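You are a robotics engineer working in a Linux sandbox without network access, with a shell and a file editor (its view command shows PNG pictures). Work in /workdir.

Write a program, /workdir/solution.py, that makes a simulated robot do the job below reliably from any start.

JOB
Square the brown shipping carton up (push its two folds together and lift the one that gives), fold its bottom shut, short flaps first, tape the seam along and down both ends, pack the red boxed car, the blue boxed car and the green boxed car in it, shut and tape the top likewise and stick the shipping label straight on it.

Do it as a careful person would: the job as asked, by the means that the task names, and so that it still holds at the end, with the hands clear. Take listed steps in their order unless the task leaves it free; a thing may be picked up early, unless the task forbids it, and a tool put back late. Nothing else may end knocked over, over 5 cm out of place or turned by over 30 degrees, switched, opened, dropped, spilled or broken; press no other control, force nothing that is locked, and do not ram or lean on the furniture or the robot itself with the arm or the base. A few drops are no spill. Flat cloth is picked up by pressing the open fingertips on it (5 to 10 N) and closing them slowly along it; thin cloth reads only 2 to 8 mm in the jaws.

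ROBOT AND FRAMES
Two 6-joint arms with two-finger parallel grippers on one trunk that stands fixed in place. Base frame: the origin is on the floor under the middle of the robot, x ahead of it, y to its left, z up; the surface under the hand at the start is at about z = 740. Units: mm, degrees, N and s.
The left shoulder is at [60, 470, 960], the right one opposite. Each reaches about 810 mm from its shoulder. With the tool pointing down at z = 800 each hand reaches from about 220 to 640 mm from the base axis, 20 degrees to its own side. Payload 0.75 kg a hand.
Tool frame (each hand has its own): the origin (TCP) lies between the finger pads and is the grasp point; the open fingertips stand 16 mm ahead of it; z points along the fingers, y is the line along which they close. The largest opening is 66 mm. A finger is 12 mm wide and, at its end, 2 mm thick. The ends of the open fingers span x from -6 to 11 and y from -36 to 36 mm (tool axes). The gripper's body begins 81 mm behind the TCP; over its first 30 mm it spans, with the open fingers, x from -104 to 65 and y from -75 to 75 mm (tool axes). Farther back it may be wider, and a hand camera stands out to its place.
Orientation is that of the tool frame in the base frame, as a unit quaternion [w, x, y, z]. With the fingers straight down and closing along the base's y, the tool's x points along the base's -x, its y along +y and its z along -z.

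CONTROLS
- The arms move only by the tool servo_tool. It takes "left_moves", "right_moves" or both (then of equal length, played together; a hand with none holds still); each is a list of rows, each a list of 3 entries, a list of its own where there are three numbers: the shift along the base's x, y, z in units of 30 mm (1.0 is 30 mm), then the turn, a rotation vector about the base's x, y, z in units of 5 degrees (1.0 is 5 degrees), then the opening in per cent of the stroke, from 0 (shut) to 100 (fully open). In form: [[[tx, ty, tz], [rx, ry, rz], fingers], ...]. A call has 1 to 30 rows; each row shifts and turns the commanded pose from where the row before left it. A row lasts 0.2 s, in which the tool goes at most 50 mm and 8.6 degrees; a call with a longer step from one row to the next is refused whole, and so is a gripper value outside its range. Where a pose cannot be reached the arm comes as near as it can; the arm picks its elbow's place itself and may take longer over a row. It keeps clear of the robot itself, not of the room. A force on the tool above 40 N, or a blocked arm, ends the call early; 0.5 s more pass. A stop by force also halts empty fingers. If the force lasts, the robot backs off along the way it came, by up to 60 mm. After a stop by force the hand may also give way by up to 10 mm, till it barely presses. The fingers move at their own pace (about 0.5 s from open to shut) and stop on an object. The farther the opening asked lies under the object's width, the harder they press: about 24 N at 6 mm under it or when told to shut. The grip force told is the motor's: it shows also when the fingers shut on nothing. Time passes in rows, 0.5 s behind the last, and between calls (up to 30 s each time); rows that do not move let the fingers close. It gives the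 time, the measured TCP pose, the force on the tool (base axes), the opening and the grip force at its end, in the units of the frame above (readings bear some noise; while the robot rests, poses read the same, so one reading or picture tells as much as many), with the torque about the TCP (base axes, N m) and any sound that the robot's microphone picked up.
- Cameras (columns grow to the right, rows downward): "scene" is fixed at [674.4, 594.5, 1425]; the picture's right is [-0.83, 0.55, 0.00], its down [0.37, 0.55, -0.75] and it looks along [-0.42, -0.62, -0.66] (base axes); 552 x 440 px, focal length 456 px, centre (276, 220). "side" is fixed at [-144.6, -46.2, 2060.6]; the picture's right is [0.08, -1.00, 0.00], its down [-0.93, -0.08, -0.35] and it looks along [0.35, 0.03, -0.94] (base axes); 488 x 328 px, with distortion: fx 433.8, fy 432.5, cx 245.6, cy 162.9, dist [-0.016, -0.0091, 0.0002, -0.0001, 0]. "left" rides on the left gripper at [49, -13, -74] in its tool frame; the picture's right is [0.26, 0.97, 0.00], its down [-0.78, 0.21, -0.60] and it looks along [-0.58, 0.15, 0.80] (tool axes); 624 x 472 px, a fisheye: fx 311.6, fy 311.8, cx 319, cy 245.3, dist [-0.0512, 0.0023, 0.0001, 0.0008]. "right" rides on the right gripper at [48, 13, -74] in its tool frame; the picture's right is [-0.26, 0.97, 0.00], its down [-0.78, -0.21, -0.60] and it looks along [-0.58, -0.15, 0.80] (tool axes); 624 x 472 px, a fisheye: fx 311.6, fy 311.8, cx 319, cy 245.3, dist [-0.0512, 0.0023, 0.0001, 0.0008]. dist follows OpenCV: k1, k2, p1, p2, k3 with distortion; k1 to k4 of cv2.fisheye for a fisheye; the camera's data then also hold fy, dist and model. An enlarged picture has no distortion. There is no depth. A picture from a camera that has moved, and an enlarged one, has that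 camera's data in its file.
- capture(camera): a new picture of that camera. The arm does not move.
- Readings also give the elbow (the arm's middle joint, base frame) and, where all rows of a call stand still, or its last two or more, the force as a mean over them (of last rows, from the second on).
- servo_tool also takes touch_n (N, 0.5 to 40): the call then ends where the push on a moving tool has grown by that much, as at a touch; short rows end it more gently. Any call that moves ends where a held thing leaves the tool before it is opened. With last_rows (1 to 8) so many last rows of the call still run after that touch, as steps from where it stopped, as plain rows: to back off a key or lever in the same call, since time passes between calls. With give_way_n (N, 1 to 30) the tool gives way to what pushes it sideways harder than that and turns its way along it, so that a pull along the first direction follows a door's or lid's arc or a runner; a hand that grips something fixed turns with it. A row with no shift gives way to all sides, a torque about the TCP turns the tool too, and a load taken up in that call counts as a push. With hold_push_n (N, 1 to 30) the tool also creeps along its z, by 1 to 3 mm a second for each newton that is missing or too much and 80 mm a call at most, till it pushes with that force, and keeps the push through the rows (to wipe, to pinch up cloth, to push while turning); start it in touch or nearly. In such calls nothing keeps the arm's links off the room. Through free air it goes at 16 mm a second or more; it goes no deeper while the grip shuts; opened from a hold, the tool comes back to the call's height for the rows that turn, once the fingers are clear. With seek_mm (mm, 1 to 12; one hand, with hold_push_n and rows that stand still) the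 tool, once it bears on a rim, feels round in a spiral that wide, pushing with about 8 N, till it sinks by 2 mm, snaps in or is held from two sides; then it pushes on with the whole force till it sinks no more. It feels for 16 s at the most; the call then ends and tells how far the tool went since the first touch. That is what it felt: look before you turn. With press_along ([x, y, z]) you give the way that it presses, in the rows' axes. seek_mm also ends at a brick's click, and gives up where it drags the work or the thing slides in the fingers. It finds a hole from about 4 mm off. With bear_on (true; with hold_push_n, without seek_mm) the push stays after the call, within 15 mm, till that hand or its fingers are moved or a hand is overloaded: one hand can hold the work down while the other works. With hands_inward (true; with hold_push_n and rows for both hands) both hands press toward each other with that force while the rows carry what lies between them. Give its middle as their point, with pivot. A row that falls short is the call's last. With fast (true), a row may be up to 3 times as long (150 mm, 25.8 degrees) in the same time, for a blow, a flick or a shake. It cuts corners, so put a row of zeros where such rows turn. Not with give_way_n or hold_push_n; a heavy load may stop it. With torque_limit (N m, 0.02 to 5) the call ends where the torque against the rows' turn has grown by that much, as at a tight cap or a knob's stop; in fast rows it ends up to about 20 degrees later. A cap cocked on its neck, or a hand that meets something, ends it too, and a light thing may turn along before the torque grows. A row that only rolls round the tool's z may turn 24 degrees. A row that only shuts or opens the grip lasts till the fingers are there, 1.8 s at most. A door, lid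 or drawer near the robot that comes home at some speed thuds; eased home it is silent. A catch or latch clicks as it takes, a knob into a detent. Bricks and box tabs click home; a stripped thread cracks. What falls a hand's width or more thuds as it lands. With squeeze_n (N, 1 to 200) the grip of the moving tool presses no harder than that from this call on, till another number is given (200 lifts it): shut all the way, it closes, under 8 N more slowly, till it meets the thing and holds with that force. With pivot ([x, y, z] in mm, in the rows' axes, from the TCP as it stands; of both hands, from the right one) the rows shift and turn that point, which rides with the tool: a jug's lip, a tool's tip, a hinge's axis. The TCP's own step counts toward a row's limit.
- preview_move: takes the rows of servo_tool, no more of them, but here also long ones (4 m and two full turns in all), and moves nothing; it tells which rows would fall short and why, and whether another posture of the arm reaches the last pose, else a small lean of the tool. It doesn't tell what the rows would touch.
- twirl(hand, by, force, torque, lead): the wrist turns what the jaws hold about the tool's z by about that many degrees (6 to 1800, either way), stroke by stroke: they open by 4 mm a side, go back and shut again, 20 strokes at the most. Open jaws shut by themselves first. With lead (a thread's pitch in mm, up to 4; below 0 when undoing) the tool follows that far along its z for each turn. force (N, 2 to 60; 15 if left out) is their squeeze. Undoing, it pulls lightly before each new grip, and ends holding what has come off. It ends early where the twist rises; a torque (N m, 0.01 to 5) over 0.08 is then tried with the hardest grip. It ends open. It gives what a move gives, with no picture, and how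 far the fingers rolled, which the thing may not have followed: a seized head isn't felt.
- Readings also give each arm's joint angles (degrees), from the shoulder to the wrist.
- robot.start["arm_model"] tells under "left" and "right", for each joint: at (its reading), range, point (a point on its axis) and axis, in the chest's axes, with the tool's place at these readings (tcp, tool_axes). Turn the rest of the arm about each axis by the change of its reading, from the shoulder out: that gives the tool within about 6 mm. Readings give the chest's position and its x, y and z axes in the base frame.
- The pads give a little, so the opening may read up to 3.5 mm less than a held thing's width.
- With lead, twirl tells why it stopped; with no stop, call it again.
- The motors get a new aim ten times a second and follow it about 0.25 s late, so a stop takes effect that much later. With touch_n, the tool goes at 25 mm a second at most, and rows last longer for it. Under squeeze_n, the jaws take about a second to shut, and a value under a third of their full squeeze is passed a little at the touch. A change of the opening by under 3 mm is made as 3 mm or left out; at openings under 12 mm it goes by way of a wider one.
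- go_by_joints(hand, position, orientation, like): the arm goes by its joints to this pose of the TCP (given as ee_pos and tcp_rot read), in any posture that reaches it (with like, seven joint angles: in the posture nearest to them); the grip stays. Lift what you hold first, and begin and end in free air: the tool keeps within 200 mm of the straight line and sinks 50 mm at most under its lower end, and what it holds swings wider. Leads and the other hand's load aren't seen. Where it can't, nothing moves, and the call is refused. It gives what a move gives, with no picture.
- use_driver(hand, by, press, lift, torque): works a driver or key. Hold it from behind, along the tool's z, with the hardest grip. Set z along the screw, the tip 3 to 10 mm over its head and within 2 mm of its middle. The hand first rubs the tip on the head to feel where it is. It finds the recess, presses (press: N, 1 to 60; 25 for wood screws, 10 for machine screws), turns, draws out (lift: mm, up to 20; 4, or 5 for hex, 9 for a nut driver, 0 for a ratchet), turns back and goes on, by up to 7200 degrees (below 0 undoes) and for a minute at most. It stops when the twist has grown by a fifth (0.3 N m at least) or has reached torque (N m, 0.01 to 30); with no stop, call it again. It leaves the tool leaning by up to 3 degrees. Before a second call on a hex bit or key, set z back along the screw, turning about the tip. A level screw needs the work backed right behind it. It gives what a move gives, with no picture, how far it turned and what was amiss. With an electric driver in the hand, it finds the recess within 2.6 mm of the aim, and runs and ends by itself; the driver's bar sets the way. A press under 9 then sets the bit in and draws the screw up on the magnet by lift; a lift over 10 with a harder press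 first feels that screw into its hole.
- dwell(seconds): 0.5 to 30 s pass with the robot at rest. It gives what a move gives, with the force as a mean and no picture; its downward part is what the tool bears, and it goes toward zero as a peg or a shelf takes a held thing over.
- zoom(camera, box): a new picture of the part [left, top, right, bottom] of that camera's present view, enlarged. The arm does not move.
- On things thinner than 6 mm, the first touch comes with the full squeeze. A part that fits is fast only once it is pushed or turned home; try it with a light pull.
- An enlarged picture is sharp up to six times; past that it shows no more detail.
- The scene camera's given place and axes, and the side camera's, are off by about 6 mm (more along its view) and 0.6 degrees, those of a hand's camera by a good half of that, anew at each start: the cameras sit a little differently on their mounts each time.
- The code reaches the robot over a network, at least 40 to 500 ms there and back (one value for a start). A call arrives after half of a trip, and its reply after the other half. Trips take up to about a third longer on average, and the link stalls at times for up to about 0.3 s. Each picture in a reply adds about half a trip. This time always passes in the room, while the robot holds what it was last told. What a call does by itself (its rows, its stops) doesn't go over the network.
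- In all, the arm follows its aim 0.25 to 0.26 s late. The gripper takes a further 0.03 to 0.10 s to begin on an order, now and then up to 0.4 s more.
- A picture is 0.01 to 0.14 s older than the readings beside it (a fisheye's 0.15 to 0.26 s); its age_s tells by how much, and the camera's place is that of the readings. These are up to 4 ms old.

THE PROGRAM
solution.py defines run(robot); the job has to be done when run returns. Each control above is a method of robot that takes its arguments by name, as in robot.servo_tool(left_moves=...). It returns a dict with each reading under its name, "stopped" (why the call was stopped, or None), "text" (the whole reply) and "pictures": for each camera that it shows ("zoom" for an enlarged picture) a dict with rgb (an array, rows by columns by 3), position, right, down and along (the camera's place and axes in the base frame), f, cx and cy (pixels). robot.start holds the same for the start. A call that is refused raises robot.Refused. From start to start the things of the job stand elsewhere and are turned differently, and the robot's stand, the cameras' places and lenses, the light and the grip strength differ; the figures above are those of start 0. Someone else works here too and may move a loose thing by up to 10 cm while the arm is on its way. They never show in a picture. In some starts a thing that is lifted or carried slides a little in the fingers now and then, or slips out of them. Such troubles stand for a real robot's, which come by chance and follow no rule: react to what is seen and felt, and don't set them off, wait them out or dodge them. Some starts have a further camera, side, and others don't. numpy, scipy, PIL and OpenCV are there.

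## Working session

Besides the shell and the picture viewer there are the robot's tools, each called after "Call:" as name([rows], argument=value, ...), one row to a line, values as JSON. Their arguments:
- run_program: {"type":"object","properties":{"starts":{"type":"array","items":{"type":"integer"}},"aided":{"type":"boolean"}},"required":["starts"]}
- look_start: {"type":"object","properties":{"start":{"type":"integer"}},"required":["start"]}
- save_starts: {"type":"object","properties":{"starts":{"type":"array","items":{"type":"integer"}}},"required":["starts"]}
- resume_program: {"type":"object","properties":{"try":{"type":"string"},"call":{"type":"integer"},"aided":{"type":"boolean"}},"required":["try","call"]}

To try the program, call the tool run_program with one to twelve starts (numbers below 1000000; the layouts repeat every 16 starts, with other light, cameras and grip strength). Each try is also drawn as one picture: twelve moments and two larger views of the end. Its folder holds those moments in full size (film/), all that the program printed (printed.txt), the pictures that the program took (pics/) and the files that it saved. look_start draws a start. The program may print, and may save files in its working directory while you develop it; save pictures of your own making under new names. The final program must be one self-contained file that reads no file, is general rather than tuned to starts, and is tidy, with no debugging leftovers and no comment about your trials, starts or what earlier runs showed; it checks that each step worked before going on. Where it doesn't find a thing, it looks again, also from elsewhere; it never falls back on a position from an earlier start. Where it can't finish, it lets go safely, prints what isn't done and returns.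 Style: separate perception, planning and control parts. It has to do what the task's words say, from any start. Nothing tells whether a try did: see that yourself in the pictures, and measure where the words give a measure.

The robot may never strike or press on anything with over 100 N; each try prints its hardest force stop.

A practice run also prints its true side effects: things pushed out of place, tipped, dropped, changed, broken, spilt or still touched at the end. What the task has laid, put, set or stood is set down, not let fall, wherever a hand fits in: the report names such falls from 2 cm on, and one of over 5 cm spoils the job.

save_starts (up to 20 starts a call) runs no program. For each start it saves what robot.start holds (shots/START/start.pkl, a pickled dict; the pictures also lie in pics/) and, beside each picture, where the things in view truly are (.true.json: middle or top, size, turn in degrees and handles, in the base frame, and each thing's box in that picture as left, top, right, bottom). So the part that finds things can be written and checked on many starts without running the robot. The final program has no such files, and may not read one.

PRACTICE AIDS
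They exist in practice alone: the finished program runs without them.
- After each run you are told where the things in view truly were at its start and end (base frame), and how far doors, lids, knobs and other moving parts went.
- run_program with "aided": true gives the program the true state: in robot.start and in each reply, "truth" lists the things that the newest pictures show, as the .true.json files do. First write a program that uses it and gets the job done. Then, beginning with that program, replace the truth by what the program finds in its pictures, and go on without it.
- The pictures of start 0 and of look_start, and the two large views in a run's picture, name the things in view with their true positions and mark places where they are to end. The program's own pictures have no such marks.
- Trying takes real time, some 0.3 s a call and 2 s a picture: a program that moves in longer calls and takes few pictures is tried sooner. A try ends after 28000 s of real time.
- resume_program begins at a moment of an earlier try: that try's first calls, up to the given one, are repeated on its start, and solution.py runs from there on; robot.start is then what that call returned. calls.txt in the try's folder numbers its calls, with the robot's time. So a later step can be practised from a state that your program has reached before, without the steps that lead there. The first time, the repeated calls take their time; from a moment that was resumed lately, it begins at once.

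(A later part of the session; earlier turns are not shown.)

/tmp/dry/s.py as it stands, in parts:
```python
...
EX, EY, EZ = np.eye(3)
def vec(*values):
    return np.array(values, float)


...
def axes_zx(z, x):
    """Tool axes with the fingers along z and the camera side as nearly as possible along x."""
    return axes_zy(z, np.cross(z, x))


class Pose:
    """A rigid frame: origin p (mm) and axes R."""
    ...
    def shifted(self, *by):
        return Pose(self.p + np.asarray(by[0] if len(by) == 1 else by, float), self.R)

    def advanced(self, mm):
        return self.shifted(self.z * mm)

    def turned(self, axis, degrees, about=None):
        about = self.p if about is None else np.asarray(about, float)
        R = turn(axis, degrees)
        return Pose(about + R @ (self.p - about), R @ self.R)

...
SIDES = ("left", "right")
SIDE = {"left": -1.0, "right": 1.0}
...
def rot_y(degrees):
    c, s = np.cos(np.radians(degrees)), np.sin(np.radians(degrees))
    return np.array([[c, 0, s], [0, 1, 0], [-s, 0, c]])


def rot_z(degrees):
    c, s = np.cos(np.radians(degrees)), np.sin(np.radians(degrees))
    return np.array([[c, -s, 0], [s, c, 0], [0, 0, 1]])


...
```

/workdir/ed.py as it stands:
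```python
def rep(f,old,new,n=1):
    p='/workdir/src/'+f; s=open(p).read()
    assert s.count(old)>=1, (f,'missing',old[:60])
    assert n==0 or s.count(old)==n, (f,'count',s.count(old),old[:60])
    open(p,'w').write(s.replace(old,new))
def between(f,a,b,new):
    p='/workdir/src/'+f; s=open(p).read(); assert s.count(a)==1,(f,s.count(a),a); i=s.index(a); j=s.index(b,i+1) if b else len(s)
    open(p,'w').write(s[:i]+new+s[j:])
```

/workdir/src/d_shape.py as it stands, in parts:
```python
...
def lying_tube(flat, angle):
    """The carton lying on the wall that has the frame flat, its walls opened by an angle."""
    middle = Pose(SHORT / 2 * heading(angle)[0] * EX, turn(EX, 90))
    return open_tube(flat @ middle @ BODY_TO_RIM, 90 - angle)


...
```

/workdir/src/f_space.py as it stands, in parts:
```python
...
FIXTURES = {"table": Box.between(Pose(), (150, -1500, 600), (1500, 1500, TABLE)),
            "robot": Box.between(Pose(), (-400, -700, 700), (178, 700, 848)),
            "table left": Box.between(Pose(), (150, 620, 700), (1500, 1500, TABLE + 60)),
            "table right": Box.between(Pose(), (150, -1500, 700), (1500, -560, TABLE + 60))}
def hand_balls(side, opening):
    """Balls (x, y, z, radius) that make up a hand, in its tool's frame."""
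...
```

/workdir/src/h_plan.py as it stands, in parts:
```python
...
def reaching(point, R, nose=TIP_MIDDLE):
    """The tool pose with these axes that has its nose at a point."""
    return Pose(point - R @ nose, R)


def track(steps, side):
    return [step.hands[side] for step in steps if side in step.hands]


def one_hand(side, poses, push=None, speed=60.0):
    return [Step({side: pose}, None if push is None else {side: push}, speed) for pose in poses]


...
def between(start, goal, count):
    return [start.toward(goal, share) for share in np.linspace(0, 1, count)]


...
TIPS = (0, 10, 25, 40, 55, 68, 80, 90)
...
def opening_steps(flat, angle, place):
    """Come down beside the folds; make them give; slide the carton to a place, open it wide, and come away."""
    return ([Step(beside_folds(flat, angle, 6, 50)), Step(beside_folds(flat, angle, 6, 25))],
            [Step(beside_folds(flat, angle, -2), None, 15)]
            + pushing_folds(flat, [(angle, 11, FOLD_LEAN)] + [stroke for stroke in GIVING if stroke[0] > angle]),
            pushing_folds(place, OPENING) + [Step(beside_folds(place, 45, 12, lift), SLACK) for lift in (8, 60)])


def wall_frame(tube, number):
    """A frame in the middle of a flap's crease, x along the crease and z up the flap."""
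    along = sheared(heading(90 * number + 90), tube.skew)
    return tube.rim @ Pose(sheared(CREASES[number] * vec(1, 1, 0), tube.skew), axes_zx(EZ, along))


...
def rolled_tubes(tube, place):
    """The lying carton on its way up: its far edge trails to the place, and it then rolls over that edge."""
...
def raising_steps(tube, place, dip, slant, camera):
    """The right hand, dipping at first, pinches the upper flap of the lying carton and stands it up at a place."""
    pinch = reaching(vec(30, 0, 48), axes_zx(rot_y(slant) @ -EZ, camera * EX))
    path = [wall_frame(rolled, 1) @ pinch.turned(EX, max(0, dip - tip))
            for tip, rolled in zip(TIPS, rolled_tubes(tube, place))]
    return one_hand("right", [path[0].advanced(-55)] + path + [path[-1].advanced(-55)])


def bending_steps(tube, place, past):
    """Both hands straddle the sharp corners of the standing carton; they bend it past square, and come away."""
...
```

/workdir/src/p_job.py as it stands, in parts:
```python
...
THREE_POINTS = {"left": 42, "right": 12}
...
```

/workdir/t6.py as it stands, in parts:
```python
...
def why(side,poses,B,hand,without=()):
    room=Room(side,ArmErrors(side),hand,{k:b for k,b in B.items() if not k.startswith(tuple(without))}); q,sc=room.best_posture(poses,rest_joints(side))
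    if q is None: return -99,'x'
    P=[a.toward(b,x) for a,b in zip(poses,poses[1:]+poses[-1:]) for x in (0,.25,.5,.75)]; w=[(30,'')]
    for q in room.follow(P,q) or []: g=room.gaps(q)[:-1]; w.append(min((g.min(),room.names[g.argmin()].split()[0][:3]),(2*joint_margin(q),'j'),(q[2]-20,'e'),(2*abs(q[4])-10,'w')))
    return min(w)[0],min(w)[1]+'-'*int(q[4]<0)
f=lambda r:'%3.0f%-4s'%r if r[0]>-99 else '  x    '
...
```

View /workdir/m.png

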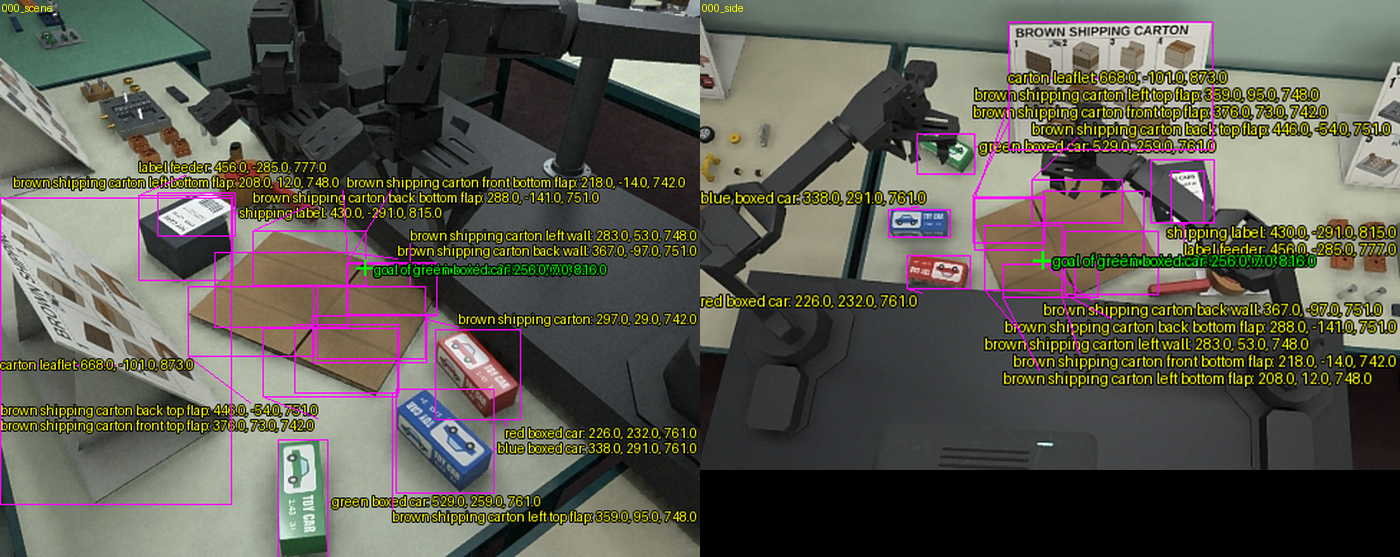

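```bash
cd /workdir && cat > /tmp/e.py <<'EOF'
from ed import *
between('h_plan.py','def raising_steps(','def bending_steps(','''def raising_steps(tube, place, side, dip, slant):
    """A hand, dipping at first, pinches the upper flap of the lying carton and stands it up at a place."""
    pinch = reaching(vec(30, 0, 48), axes_zx(rot_y(-SIDE[side] * slant) @ -EZ, -SIDE[side] * EX))
    path = [wall_frame(rolled, 1) @ pinch.turned(EX, max(0, dip - tip))
            for tip, rolled in zip(TIPS, rolled_tubes(tube, place))]
    first = path[0].shifted(0, 0, 8)
    return one_hand(side, [first.advanced(-45), first] + path[1:] + [path[-1].advanced(-45)])


''')
EOF
PYTHONPATH=. python3 /tmp/e.py; cat > t13.py <<'EOF'
from t6 import *
B=dict(FIXTURES)
for yaw in (-125,-110,-95,-80,-65):
 for fx in (370,405,440):
  o=f'{yaw} {fx} '
  for fy in (-30,50,120):
    flat=Pose((fx,fy,740),rot_z(yaw)); S=sum(opening_steps(flat,2,flat),[])
    o+='|'+''.join(f(why(sd,track(S,sd),B,hand_balls(sd,THREE_POINTS[sd]),('table',))) for sd in SIDES)
    tube=lying_tube(flat,48)
    for dip in (30,42):
      res=[]
      for side in SIDES:
        place=Pose((350,-SIDE[side]*30,920),rot_z(-100))
        for slant in (10,25,40):
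          r=why(side,track(raising_steps(tube,place,side,dip,slant),side),B,hand_balls(side,56)); res.append((r[0],side[0],slant,r[1]))
      r=max(res); o+=f' {r[0]:3.0f}{r[1]}{r[2]}{r[3]:3s}'
  print(o)
EOF
python3 t13.py 2>&1 | head -17
```

```text
-125 370 | 30      x      -9l40rob-  -6r10rob| 30    -34rob  -19r25rob -11r25rob| 30    -34rob   -9l40rob- -12r40rob
-125 405 | 20j     x      23l40rob-  28l40e- | 30      x      23l40rob-   1r25rob| 30    -22rob   23l40rob-  -9r40rob
-125 440 |  x      x      28l40e-   28l40e- | 23j     x      28l40e-   28l40e- | 30      x      28l40e-   -0r40rob
-110 370 | 30      2rob  -15r10rob  -8r10rob| 30      2rob  -15r10rob  -8r10rob| 30      2rob  -19r25rob  -8r10rob
-110 405 | 30     19w    -11l25rob   7r10rob| 30     23w    -15r10rob   7r10rob| 30     17j    -11l25rob   7r10rob
-110 440 | 30     26w     10l25rob  16r10rob| 30     30      10l25rob  16r10rob| 30     23j     10l25rob  12r10j  
-95 370 | 30     30     -15r10rob  -0r10rob| 30     30     -15r10rob  -0r10rob| 30     30     -15r10rob  -0r10rob
-95 405 | 30     30     -10l40rob   7r10rob| 30     30     -10l40rob   7r10rob| 30     30     -10l40rob   7r10rob
-95 440 | 30     30      10l40rob  27l25rob| 30     30      10l40rob  27l25rob| 30     30      10l40rob  27l25rob
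-80 370 | 25w    30     -15l10rob   7l10rob| 27w    30     -15l10rob   7l10rob| 29w    30     -15l10rob   7l10rob
-80 405 | 30     30      -1r25rob  18r25rob| 30     30      -1r25rob  18r25rob| 30     30      -1r25rob  18r25rob
-80 440 | 30     30      20r25rob  30l25   | 30     30      20r25rob  30l25   | 30     15e     20r25rob  30l25   
-65 370 |  x     30      14r40e-    2l25rob|  x     30      -9l10rob   9l10rob|  x     24e     14r40e-    9l10rob
-65 405 |  x     30      14r40e-   13l40rob|  x     30       8l10rob  26l10j  |  x      x      14r40e-   30l10   
-65 440 | 10w    30      23l40rob  30l40   |  x     23e     24l25rob  30l40   |  x      x      30l10     30l40   
```

```bash
cd /workdir && sed -n '/planning: squaring/,/planning: flaps/p' old/src_098/h_plan.py; grep -n "def flat_box" -A4 old/src_098/h_plan.py; cat src/dev.py; cat x.sh
```

```text
# ---------------------------------------------------------------- planning: squaring

DIAGONAL, FOLD_LEAN, ON_FOLD = 36.0, 12.0, -25.0
FLAT_TO_MIDDLE = Pose((SHORT / 2, 0, 9))
FLAT_SPOTS = [vec(120, 0, 0), vec(90, 0, 0), vec(105, -40, 0), vec(105, 40, 0)]


def fold_span(angle):
    """The distance between the two outer folds once the walls have opened by an angle."""
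    return np.sqrt(LONG ** 2 + SHORT ** 2 + 2 * LONG * SHORT * np.cos(np.radians(angle)))


def fold_hands(left, right, fold, left_lean, right_lean, nose=CAMERA_EDGE):
    """Both hands, fingertips spread along the folds, leaning away from each other."""
    across = unit(right - left)
    down = np.cross(fold, across)
    return {"left": reaching(left, axes_zx(turn(fold, -left_lean) @ down, across), nose),
            "right": reaching(right, axes_zx(turn(fold, right_lean) @ down, -across), nose)}


def beside_folds(flat, gap, left_height, right_height):
    return fold_hands(flat.at(-LONG / 2 - gap, ON_FOLD, left_height),
                      flat.at(LONG / 2 + SHORT + gap, ON_FOLD, right_height), flat.y, FOLD_LEAN, FOLD_LEAN)


def opening_steps(flat, left_height=2.0, right_height=6.0):
    """Push the two folds together and lift the right one, which gives."""
    left, right = flat.at(-LONG / 2, ON_FOLD, left_height), flat.at(LONG / 2 + SHORT, ON_FOLD, right_height)
    steps = [Step(beside_folds(flat, -2, left_height, right_height), None, 15),
             Step(beside_folds(flat, 0, left_height, right_height),
                  {"left": 11 * flat.x - EZ, "right": -11 * flat.x})]
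    for angle, force in ((8, 15), (16, 14.5), (25, 12), (35, 8)):
        right = left + LONG * flat.x + turn(flat.y, -angle) @ flat.x * SHORT
        push = force * unit(right - left)
        steps.append(Step(fold_hands(left, right, flat.y, FOLD_LEAN - 0.2 * angle, FOLD_LEAN),
                          {"left": push - EZ, "right": 0.5 * EZ - push}, 30))
    return steps


def lifting_point(flat):
    return flat.at(60, ON_FOLD, 0)


# The walls' angle, the squeeze, the hands' height and lean, how far they have tipped the carton, and their share of the way.
STANDING = [(45, 6, 60, 25, 0, 0), (50, 5.5, 110, 42, 0, 0.1), (52, 5.5, 160, 52, 0, 0.3), (54, 5.5, 190, 52, 30, 0.6),
            (56, 5.2, 195, 52, 60, 0.85), (58, 5, 175, 52, 90, 1), (62, 4.8, 153, 52, 90, 1), (90, 3.7, 153, 52, 90, 1),
            (110, 3.4, 153, 55, 90, 1), (124, 3.2, 153, 58, 90, 1), (135, 3.2, 153, 58, 90, 1), (115, 2, 153, 55, 90, 1),
            (102, 1, 152, 52, 90, 1), (92, 0, 151, 52, 90, 1), (50, 0, 155, 52, 90, 1)]


def standing_steps(flat, station):
    """Lift the opening carton, turn its bottom up, stand it down, and bend it past square so that it stays."""
    first, steps = lifting_point(flat), []
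    swing = wrap(yaw_of(station.x) + DIAGONAL - yaw_of(flat.x))
    for angle, force, height, lean, tip, share in STANDING:
        middle = np.append((first + share * (station.p - first))[:2], TABLE + height)
        across = rot_z(share * swing) @ flat.x
        half, fold = across * fold_span(angle) / 2, turn(across, -tip) @ np.cross(EZ, across)
        steps.append(Step(fold_hands(middle - half, middle + half, fold, lean, lean),
                          {"left": force * across + 0.5 * EZ, "right": 0.5 * EZ - force * across}, 55))
    return steps


def squaring_steps(flat, station):
    return [Step(beside_folds(flat, 6, 50, 50))] + opening_steps(flat) + standing_steps(flat, station)


# ---------------------------------------------------------------- planning: flaps
81:def flat_box(flat):
82-    return Box.between(flat, (-LONG / 2, -127, 0), (LONG / 2 + SHORT, 127, 13))
83-
84-
85-def car_boxes(car):

# ---------------------------------------------------------------- dev helpers
import pickle, time, sys, os, traceback
from PIL import Image
np.set_printoptions(precision=1, suppress=True, linewidth=220)
_log=None
def log(*a):
    global _log
    if _log is None: _log=open('log.txt','w')
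    print(*a,file=_log,flush=True)
def short(n): return n.replace('brown shipping ','').replace('carton ','')
def iv(v): return '('+','.join(str(int(round(x))) for x in v)+')'
class Spy:
    def __init__(s,robot): s._r=robot; s.start=robot.start; s.Refused=robot.Refused; s.n=0; s.truth={}; s.fresh={}; s.clock=0; s.take(robot.start)
    def take(s,r):
        if 'truth' in r and r.get('pictures'): s.fresh={short(t['name']):t for t in r['truth']}; s.truth.update(s.fresh)
        s.clock=r.get('clock',s.clock)
    def __getattr__(s,k):
        f=getattr(s._r,k)
        def g(**kw):
            r=f(**kw); s.n+=1; s.take(r)
            snd=[l for l in r['text'].split('\n') if l and not l.startswith(('stops so far','left_','right_','clock','chest','left joints allow','right joints allow','stopped'))] if k!='capture' else []
            if r.get('stopped') or snd: log('    !',s.n,k,r.get('stopped') or '',str(snd)[:200])
            return r
        return g
def _enc(v):
    if isinstance(v,Pose): return ('POSE',v.p,v.R)
    if isinstance(v,Box): return ('BOX',v.frame.p,v.frame.R,v.half*2)
    if isinstance(v,ArmErrors): return ('ERR',v.side,v.values)
    if isinstance(v,Grip): return ('GRIP',*map(_enc,v))
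    if isinstance(v,Carton): return ('CARTON',_enc(v.rim),v.depth,v.flaps)
    if isinstance(v,dict): return {k:_enc(x) for k,x in v.items()}
    if isinstance(v,list): return [_enc(x) for x in v]
    return v
def _dec(v):
    if isinstance(v,tuple) and v and isinstance(v[0],str):
        if v[0]=='POSE': return Pose(*v[1:])
        if v[0]=='BOX': return Box(Pose(*v[1:3]),v[3])
        if v[0]=='ERR': return ArmErrors(*v[1:])
        if v[0]=='GRIP': return Grip(*map(_dec,v[1:]))
        if v[0]=='CARTON': return Carton(_dec(v[1]),*v[2:])
    if isinstance(v,dict): return {k:_dec(x) for k,x in v.items()}
    if isinstance(v,list): return [_dec(x) for x in v]
    return v
def dump_view(v,name,**extra):
    d=_enc({k:x for k,x in v.__dict__.items() if k in('pose','f','c','fisheye','dist','size','camera','joints','mount','table_tint')}); d['png']=cv2.imencode('.png',v.rgb)[1]; d['hid']=np.packbits(v.hidden); d['extra']=_enc(extra)
    pickle.dump(d,open(name+'.view','wb'))
def read_view(path):
    d=pickle.load(open(path,'rb')); v=View.__new__(View); v.rgb=cv2.imdecode(d.pop('png'),1); h=d.pop('hid'); v.hidden=np.unpackbits(h)[:v.rgb.shape[0]*v.rgb.shape[1]].reshape(v.rgb.shape[:2])>0
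    v.tint=v.table_tint=None; v.ballots={}; v.__dict__.update(_dec(d)); v.name=os.path.basename(path)[:-5]; return v
def tpose(t): return Pose(t['centre'],rot_z(t['yaw']))
def tgun(t):
    c,h=vec(*t['centre']),vec(*t['handles'][0]); R=rot_z(t['yaw']); return Pose((c+h)/2-R@vec(-47,8.5,29),R)
def tight(rig,side,pose,without=()):
    room=rig.room(side,without); out=[]
    for q in rig.arms[side].errors.solutions(pose):
        g=room.gaps(q); n=room.names+['arm']; out.append(f"{iv(q)} m{joint_margin(q):.0f} "+' '.join(f'{n[k]}:{g[k]:.0f}' for k in np.argsort(g)[:3]))
    log('tight',side,' | '.join(out))
def wrapf(owner,name,after=None,before=None):
    f=owner[name] if isinstance(owner,dict) else getattr(owner,name)
    def g(*a,**k):
        c=before and before(*a,**k); r=f(*a,**k); after and after(r,*a,**k); return r
    owner.__setitem__(name,g) if isinstance(owner,dict) else setattr(owner,name,g)
SHOT=[0]; CAMS=['scene']; HALF=230
def shoot(rig,p,half=None):
    for cam in CAMS:
        r=rig.robot._r; pic=r.capture(camera=cam)['pictures'][cam]; v=View(pic); im=v.rgb
        if cam not in SIDES:
            c=v.pixels(vec(*p)); h=(half or HALF)*v.f[0]/np.linalg.norm(vec(*p)-v.pose.p)
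            b=[int(max(0,c[0]-h)),int(max(0,c[1]-h)),int(min(v.size[0],c[0]+h)),int(min(v.size[1],c[1]+h))]; im=cv2.resize(im[b[1]:b[3],b[0]:b[2]],None,fx=2,fy=2,interpolation=cv2.INTER_CUBIC)
        Image.fromarray(im).save(f'f{SHOT[0]:02d}{cam}.png')
    SHOT[0]+=1
def probe(rig):
    rig.robot.capture(camera='scene'); T=rig.robot.fresh; c=lambda k:J.gauge.at(vec(*T[k]['centre']))
    ax=[];off=[]; mid=(rig.left.tip+rig.right.tip)/2; hy=rig.left.pose.y
    for w in ('front','back','left','right'):
        P={k:c(n) for k,n in ((-1,w+' bottom flap'),(0,w+' wall'),(1,w+' top flap')) if n in T}; ks=sorted(P); d=90 if w in('front','back') else 86.2
        if len(ks)>1: a=unit(P[ks[-1]]-P[ks[0]]); ax.append(a); off.append([(r.tip-P[ks[0]])@a+ks[0]*d for r in (rig.left,rig.right)])
    if not ax: return '[?]'
    a=unit(np.mean(ax,0)); lw=next((T[k]['now'] if k!='back wall' else 180-T[k]['now'] for k in('left wall','right wall','back wall') if k in T),-1)
    return '[t%.0f a%.0f y%.0f,%.0f tip%.0f tw%.0f]'%(rig.robot.clock,lw,*np.mean(off,0),np.degrees(np.arcsin(-a[2])),np.degrees(np.arccos(min(1,abs(a@hy)))))
J=None; DRY=False
def instrument():
    G=globals()
    def init(s,*a):
        Exception.__init__(s,*a); st=traceback.extract_stack()[:-1]; log('  TROUBLE',J.rig.robot.n,*a,'@',' '.join(f'{f.name}:{f.lineno}' for f in st[-6:] if f.name not in('g','dev_run')))
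    Trouble.__init__=init
    def looked(v,rig,cam):
        v.name=f'v{rig.robot.n:04d}{cam}'; w=J.watch
        dump_view(v,v.name,truth=rig.robot.fresh,carton=w.carton,flat=w.flat,places=w.places,arms={s:a.pose for s,a in rig.arms.items()},held=J.held)
    DRY or wrapf(Rig,'look',looked)
    perform=Rig.perform
    def perf(rig,steps,lag=30.):
        out=[]
        try:
            for s in steps:
                try: perform(rig,[s],lag)
                finally:
                    out.append('/'.join(iv(rig.arms[k].lag()) for k in s.hands))
                    if G.get('PROBE') and G['PROBE'](sys._getframe(1).f_code.co_name,len(steps)): out[-1]+=probe(rig)
                    if G.get('FILM') and G['FILM'](sys._getframe(1).f_code.co_name,len(steps)): shoot(rig,np.mean([rig.arms[k].tip for k in s.hands],axis=0))
        finally: DRY or log('   do',sys._getframe(1).f_code.co_name,sys._getframe(1).f_lineno,f'#{rig.robot.n}',' '.join(out))
    Rig.perform=perf
    wrapf(Rig,'grip',lambda r,rig,side,o: log('   grip',side,o,r))
    def chosen(r,options,rate,*a,**k):
        if any(f.name=='choose' for f in traceback.extract_stack()) or G.get('INNER'): return
        who=sys._getframe(2).f_code.co_name
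        if who in('best_pinch','best_drag','best_grip','best_home') and r[1]>8: return
        log('  chose',who,desc(r[0]),'%.0f'%r[1])
        if r[1]<5:
            G['INNER']=1
            for o in ([r[0]] if r[0] is not None else [o for o,c in sorted(options,key=lambda p:p[1])[:2]]):
                v=[]
                for x in rate(o):
                    v.append('%.0f'%x)
                    if x<-99: break
                log('  rated',who,desc(o),' '.join(v))
            G['INNER']=0
    wrapf(G,'choose',chosen)
    def explain(rig,steps,grips,without=('carton',),pace=1):
        for side,grip in grips.items():
            hand=rig.arms[side].hand(grip); P=track(steps,side); q,sc=rig.best_posture(side,P,without,hand)
            if q is not None and sc<5:
                room=rig.room(side,without,hand,True); P=[a.toward(b,x) for a,b in zip(P,P[1:]+P[-1:]) for x in (0,.25,.5,.75)]; w=[]
                for i,q in enumerate(room.follow(P,q) or []): g=room.gaps(q)[:-1]; w.append(min((g.min(),room.names[g.argmin()]),(2*joint_margin(q),'joint'),(q[2]-20,'elbow'),(2*abs(q[4])-10,'wrist'))+(i/4,iv(q)))
                log('  tight',[f.name for f in traceback.extract_stack() if f.name in dir(Job) and f.name not in('at_carton','achieve','attempt')][-1],side,'%.0f'%sc,'%.0f %s step%.1f %s'%min(w) if w else '')
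    wrapf(Rig,'begin',before=explain)
    if DRY: return
    nm=lambda views:','.join(getattr(v,'name','?')[1:6] for v in views[:5])
    def shadow(stuff,frame):
        T=J.rig.robot.fresh; k={'red':'red boxed car','blue':'blue boxed car','green':'green boxed car','tape':'red tape gun','dark':'shipping label','paper':'shipping label'}.get(stuff)
        if k not in T or 'centre' not in T[k]: return ''
        t=J.gauge@(tgun(T[k]) if stuff=='tape' else tpose(T[k])); return f"err{iv(frame.p-t.p)} {wrap(yaw_of(frame.x)-yaw_of(t.x),180):.0f} tilt{T[k].get('tilt')}"
    def fitted(r,views,shape,frame,*a):
        who=sys._getframe(2).f_code.co_name
        if who!='fit_carton': log('  fit',who,shape[0].stuff,nm(views),desc(r.frame),'d',np.round(r.values,1),'a%.2f'%r.agreement,shadow(shape[0].stuff,r.frame))
    wrapf(G,'fit_on_table',fitted); wrapf(G,'fit_held',fitted)
    def cfit(r,views,e):
        T=J.rig.robot.truth; s=' '.join(''.join(w[0] for w in k.split())+'=%g'%t['now'] for k,t in sorted(T.items()) if 'now' in t and abs(t['now'])>0.9 and k not in ('back wall','right wall'))
        if 'inside' in T: t=J.gauge@Pose(T['inside']['top'],rot_z(T['inside']['yaw'])); s+=f" err{iv((r[0].rim.p-t.p)[:2])} {wrap(yaw_of(r[0].rim.x)-yaw_of(t.x),180):.0f}"
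        log('  carton',nm(views),desc(r[0].rim),'d',iv(r[0].rim.p-e.rim.p),iv(r[0].flaps),'skew%.0f a%.2f'%r[1:],'|',s)
    wrapf(G,'fit_carton',cfit)
    wrapf(G,'calibrate_arms',lambda r,shots,*a: len(shots)>7 and log('  calib',len(shots),iv(r[2]),desc(r[0])))
    wrapf(G,'spot',lambda r,views,shape,*a: log('  spot',shape[0].stuff,desc(r)))
def desc(o):
    if isinstance(o,Pose): return f'{iv(o.p)}{yaw_of(o.x):.0f}'
    if isinstance(o,Grip): return 'G'+iv(o.at.p)+iv(o.at.z*10)
    if isinstance(o,(tuple,list)): return '['+' '.join(map(desc,o))+']'
    return str(o)
def state(job):
    w=job.watch; r=job.rig
    return _enc(dict(arms={k:a.__dict__ for k,a in r.arms.items()},things=r.things,tints=r.table_tints,truth=r.robot.truth,watch={k:v for k,v in w.__dict__.items() if k not in('rig','views')},job={k:v for k,v in job.__dict__.items() if k not in('rig','watch')}))
def dev_run(robot,first=0,last=99,ck=None,after=None):
    global J
    robot=Spy(robot); instrument()
    if ck:
        n,d=pickle.load(open(f'/workdir/runs/{ck}/stage{first}.pkl','rb')); d=_dec(d); robot.start=dict(robot.start,pictures={}); robot.n=n
    job=J=Job(robot); job.gauge=Pose()
    if ck:
        for s,a in d['arms'].items(): job.rig.arms[s].__dict__.update(a)
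        job.rig.things=d['things']; job.rig.table_tints=d['tints']; robot.truth={**d['truth'],**robot.truth}; job.watch.__dict__.update(d['watch']); job.__dict__.update(d['job']); job.rig.note(robot.start)
    for k,(name,stage) in list(enumerate(job.stages()))[first:last+1]:
        log('STAGE',k,name,'call',robot.n,'clock',robot.clock,'cpu %.0f'%time.process_time())
        try: stage()
        except (Trouble,robot.Refused) as e: log('GAVE UP',repr(e)); return job
        if k==0 and 'carton' in robot.truth and not DRY:
            c=robot.truth['carton']; job.gauge=job.watch.flat@Pose(c['centre'][:2]+[740],rot_z(c['yaw'])).inv(); log('  gauge',iv(job.watch.flat.p-c['centre']),'%.1f'%yaw_of(job.gauge.x))
        job.rig.dwell(0.5); pickle.dump((robot.n,state(job)),open(f'stage{k+1}.pkl','wb'))
    log('END call',robot.n,'clock',robot.clock,'cpu %.0f'%time.process_time()); after and after(job)
    return job
#!/bin/bash
# x.sh first last [ck] [python line] : build solution.py for a dev run
if [ -n "$3" ]; then ck=",ck='$3'"; fi
printf "%s\ndef run(robot): dev_run(robot,$1,$2$ck)\n" "$4" > /tmp/extra.py; ./mk.sh /tmp/extra.py
```

```bash
cd /workdir && cat dry.py dr.sh; ls runs | tail -8; cat runs/099*/log.txt | cut -c1-200 | tail -40
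```

```text
"""kinematic dry run of the job in stored layouts: python3 dry.py 0 1 2 [-v]"""
import sys,os,glob,pickle,time,traceback,json,numpy as np
SRC=''.join(open(f).read() for f in sorted(glob.glob('/workdir/src/[a-z]_*.py')))+open('/workdir/src/dev.py').read()
os.makedirs('/tmp/dry',exist_ok=True); open('/tmp/dry/s.py','w').write(SRC); os.chdir('/tmp/dry')
LAY=pickle.load(open('/workdir/layouts.pkl','rb')); V='-v' in sys.argv
def one(s):
    G={}; exec(compile(SRC,'/tmp/dry/s.py','exec'),G); globals().update({k:G[k] for k in('Pose','rot_z','vec','iv','Watch','Rig','SIDES')}); G['DRY']=True; out=[]
    G['log']=lambda *a: out.append(' '.join(map(str,a)))
    L={k:Pose(v[:3],rot_z(v[3])) for k,v in LAY[s%16].items()}
    if s>=16:
        rng=np.random.default_rng(s)
        for k in L:
            if k!='leaflet' and rng.random()<.35:
                for _ in range(50):
                    P=L[k].shifted(G['heading'](rng.uniform(0,360))*rng.uniform(30,100)); bx=lambda n,f:[G['flat_box'](f)] if n=='flat' else list((G['leaflet_boxes'] if n=='leaflet' else G['THINGS'][n].boxes)(f).values())
                    room=G['Room']('left',None,None,{f'{n}{i}':b for n in L if n!=k for i,b in enumerate(bx(n,L[n]))}); B=np.concatenate([b.balls() for b in bx(k,P)])
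                    if room.block_gaps(B).min()>15 and B[:,0].min()>190 and abs(B[:,1]).max()<520: out.append(f'  moved {k} {iv(P.p)}'); L[k]=P; break
    class Mock:
        class Refused(Exception): pass
        def __init__(m): m.t=0; m.q={k:G['rest_joints'](k) for k in SIDES}; m.o={k:66 for k in SIDES}; m.warn={}; m.start=m.reply(); m.start['pictures']={}
        def reply(m):
            r={'stopped':None,'text':'heard: rip','clock':round(m.t)}
            for k,q in m.q.items():
                T=G['arm_chain'](k,q)[2]; r.update({k+'_ee_pos':T.p,k+'_tcp_rot':G['to_quat'](T.R),k+'_joint angles':np.insert(q,2,0),k+'_ft_force':[0,0,0],k+'_opening':m.o[k]})
            return r
        def servo_tool(m,**kw):
            m.t+=.8+.2*len(kw.get('left_moves',kw.get('right_moves'))); rig=G['J'].rig; fr=[f.name for f in traceback.extract_stack()]
            for k,a in rig.arms.items():
                if k+'_moves' not in kw: continue
                q=m.q[k]=a.posture; m.o[k]=max(a.grip,50 if ('take_car' in fr or a.load) and k=='left' else 22 if k=='right' and('take_gun' in fr or a.load) else 2)
                room=rig.room(k,('carton','table')); g=room.gaps(q); nm=(room.names+['arm'])[g.argmin()]
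                who=[f for f in fr if f in dir(G['Job']) or f in('fold','roll','slide')][-1]
                if g.min()<3 and not('reach_for' in fr or 'take_gun' in fr or 'stick_label' in fr and 'feeder' in nm or 'take_car' in fr or 'set_down' in fr and nm.startswith(('gun','red','blue','green'))) and (k,nm,who) not in m.warn: m.warn[k,nm,who]=1; out.append(f'  WARN {who} {k} {nm} {g.min():.0f}')
            return m.reply()
        def dwell(m,seconds): m.t+=seconds; return m.reply()
        def go_by_joints(m,hand,like,**k):
            m.t+=3; m.q[hand]=np.delete(like,2)
            if len(G['J'].rig.arms[hand].burden): out.append(f'  WARN swing while holding {hand}')
            return m.reply()
    def survey(w):
        w.note_flat(L['flat']); w.note('leaflet',L['leaflet'],G['leaflet_boxes'])
        for n in G['THINGS']: w.note(n,L[n])
    Watch.find_flat=lambda w:[w.rig.park(k) for k in SIDES]
    def find(w,n):
        L[n]=w.places[n]
        if not w.look_from(G['THINGS'][n].side,L[n].p,G['THINGS'][n].distance,62): out.append('  WARN no view of '+n)
        w.note(n,L[n]); return L[n]
    Watch.survey=survey; Watch.find=find; Watch.flat_stayed=Watch.stayed=Watch.carton_stayed=lambda *a:True; G['mean_vote']=lambda v,*a:(v or out.append('  WARN no view '+a[0])) and 1 or 0; Watch.in_hand=lambda w,s,sh,held,*a:held
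    Rig.look=lambda rig,c:type('V',(),dict(pose=rig.arms[c].pose@G['hand_camera'](c)))
    G['fit_carton']=lambda views,e:(e,0,1 if len(views)>1 else 0); G['fit_on_table']=lambda v,s,f,*a:G['Fit'](f,0,1)
    G['agreement']=lambda *a:1
    m=Mock(); t0=time.time()
    try: G['dev_run'](m)
    except Exception: out.append(''.join(traceback.format_exc().splitlines(True)[-9:]))
    out=[l for i,l in enumerate(out) if V or l not in out[:i]]; tr=[i for i,l in enumerate(out) if 'TROUBLE' in l]; out=out if V or not tr else out[:tr[0]+1]+out[-1:]
    if V: print('\n'.join(out))
    else: print(s,f'{m.t:.0f}s cpu{time.time()-t0:.0f}',' '.join(l.split(None,2)[2].replace(' ',':') for l in out if l.startswith('  chose') and '-c' in sys.argv),*['\n   '+l.strip() for l in out if not l.startswith(('  chose','STAGE','   grip','END','    !'))],flush=True)
for a in sys.argv[1:]:
    if a[0]!='-':
        for s in (range(*map(int,a.split(':'))) if ':' in a else [int(a)]): one(s)
#!/bin/bash
# dr.sh a b [cut] [flags] : dry runs on two cores
m=$(( ($1+$2)/2 )); export OMP_NUM_THREADS=1 OPENBLAS_NUM_THREADS=1; python3 dry.py $1:$m $4 > /tmp/d1.txt & python3 dry.py $m:$2 $4 > /tmp/d2.txt; wait; cat /tmp/d1.txt /tmp/d2.txt | cut -c1-${3:-330} | head -90
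093_start5
093_start7
094_start7
095_start7
096_start7
097_start7
098_start7
099_start7
   do trial 2814 #200 (-3,1,1)
   do trial 2807 #205 (-3,2,-3)
   do trial 2810 #206 (-3,1,-2)
   do trial 2810 #207 (0,0,0)
   do trial 2810 #208 (-2,2,-2)
   do trial 2810 #209 (-1,2,1)
   do trial 2807 #210 (-2,2,-8)
   do trial 2810 #211 (13,22,-9)
   do trial 2810 #212 (-25,-21,-9)
   do trial 2810 #213 (11,21,-8)
   do trial 2810 #214 (-9,-1,-9)
FR left (-40,-30,9) -20 50 N0 lagz -0.3 tang -1.3 -0.4 0.1 -> 0.1 N | N5 lagz -8.7 tang 25.7 -31.9 22.7 -> 6.6 N
   do trial 2814 #215 (-4,1,-1)
   do trial 2807 #220 (-1,-1,-3)
   do trial 2810 #221 (-3,0,-3)
   do trial 2810 #222 (-1,-1,-1)
   do trial 2810 #223 (-2,0,-2)
   do trial 2810 #224 (-1,0,2)
   do trial 2807 #225 (0,1,-3)
   do trial 2810 #226 (21,19,-3)
   do trial 2810 #227 (-21,-15,-3)
   do trial 2810 #228 (21,18,-3)
   do trial 2810 #229 (-1,0,-3)
FR left (85,-40,13) -20 14 N0 lagz -0.6 tang -2.3 -1.4 -1.7 -> -0.0 N | N5 lagz -3.3 tang 28.3 -26.1 27.8 -> 5.1 N
   do trial 2814 #230 (-1,0,-2)
   do trial 2807 #235 (2,-1,5)
   do trial 2810 #236 (-1,-1,1)
   do trial 2810 #237 (0,-1,3)
   do trial 2810 #238 (-1,0,-1)
   do trial 2810 #239 (1,-1,3)
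   do trial 2807 #240 (-1,-1,-3)
   do trial 2810 #241 (18,17,-4)
   do trial 2810 #242 (-21,-15,-3)
   do trial 2810 #243 (22,20,-4)
   do trial 2810 #244 (-1,0,-3)
FR left (85,-40,13) -20 50 N0 lagz 3.4 tang -1.2 -0.8 -0.9 -> -0.0 N | N5 lagz -3.2 tang 24.8 -26.2 29.9 -> 5.3 N
   do trial 2814 #245 (2,-2,2)
   do trial 2815 #246 (1,0,1)
  TROUBLE 246 end @ _run_module_as_main:203 _run_code:88 <module>:74 run:2818 trial:2816
GAVE UP Trouble('end')
```

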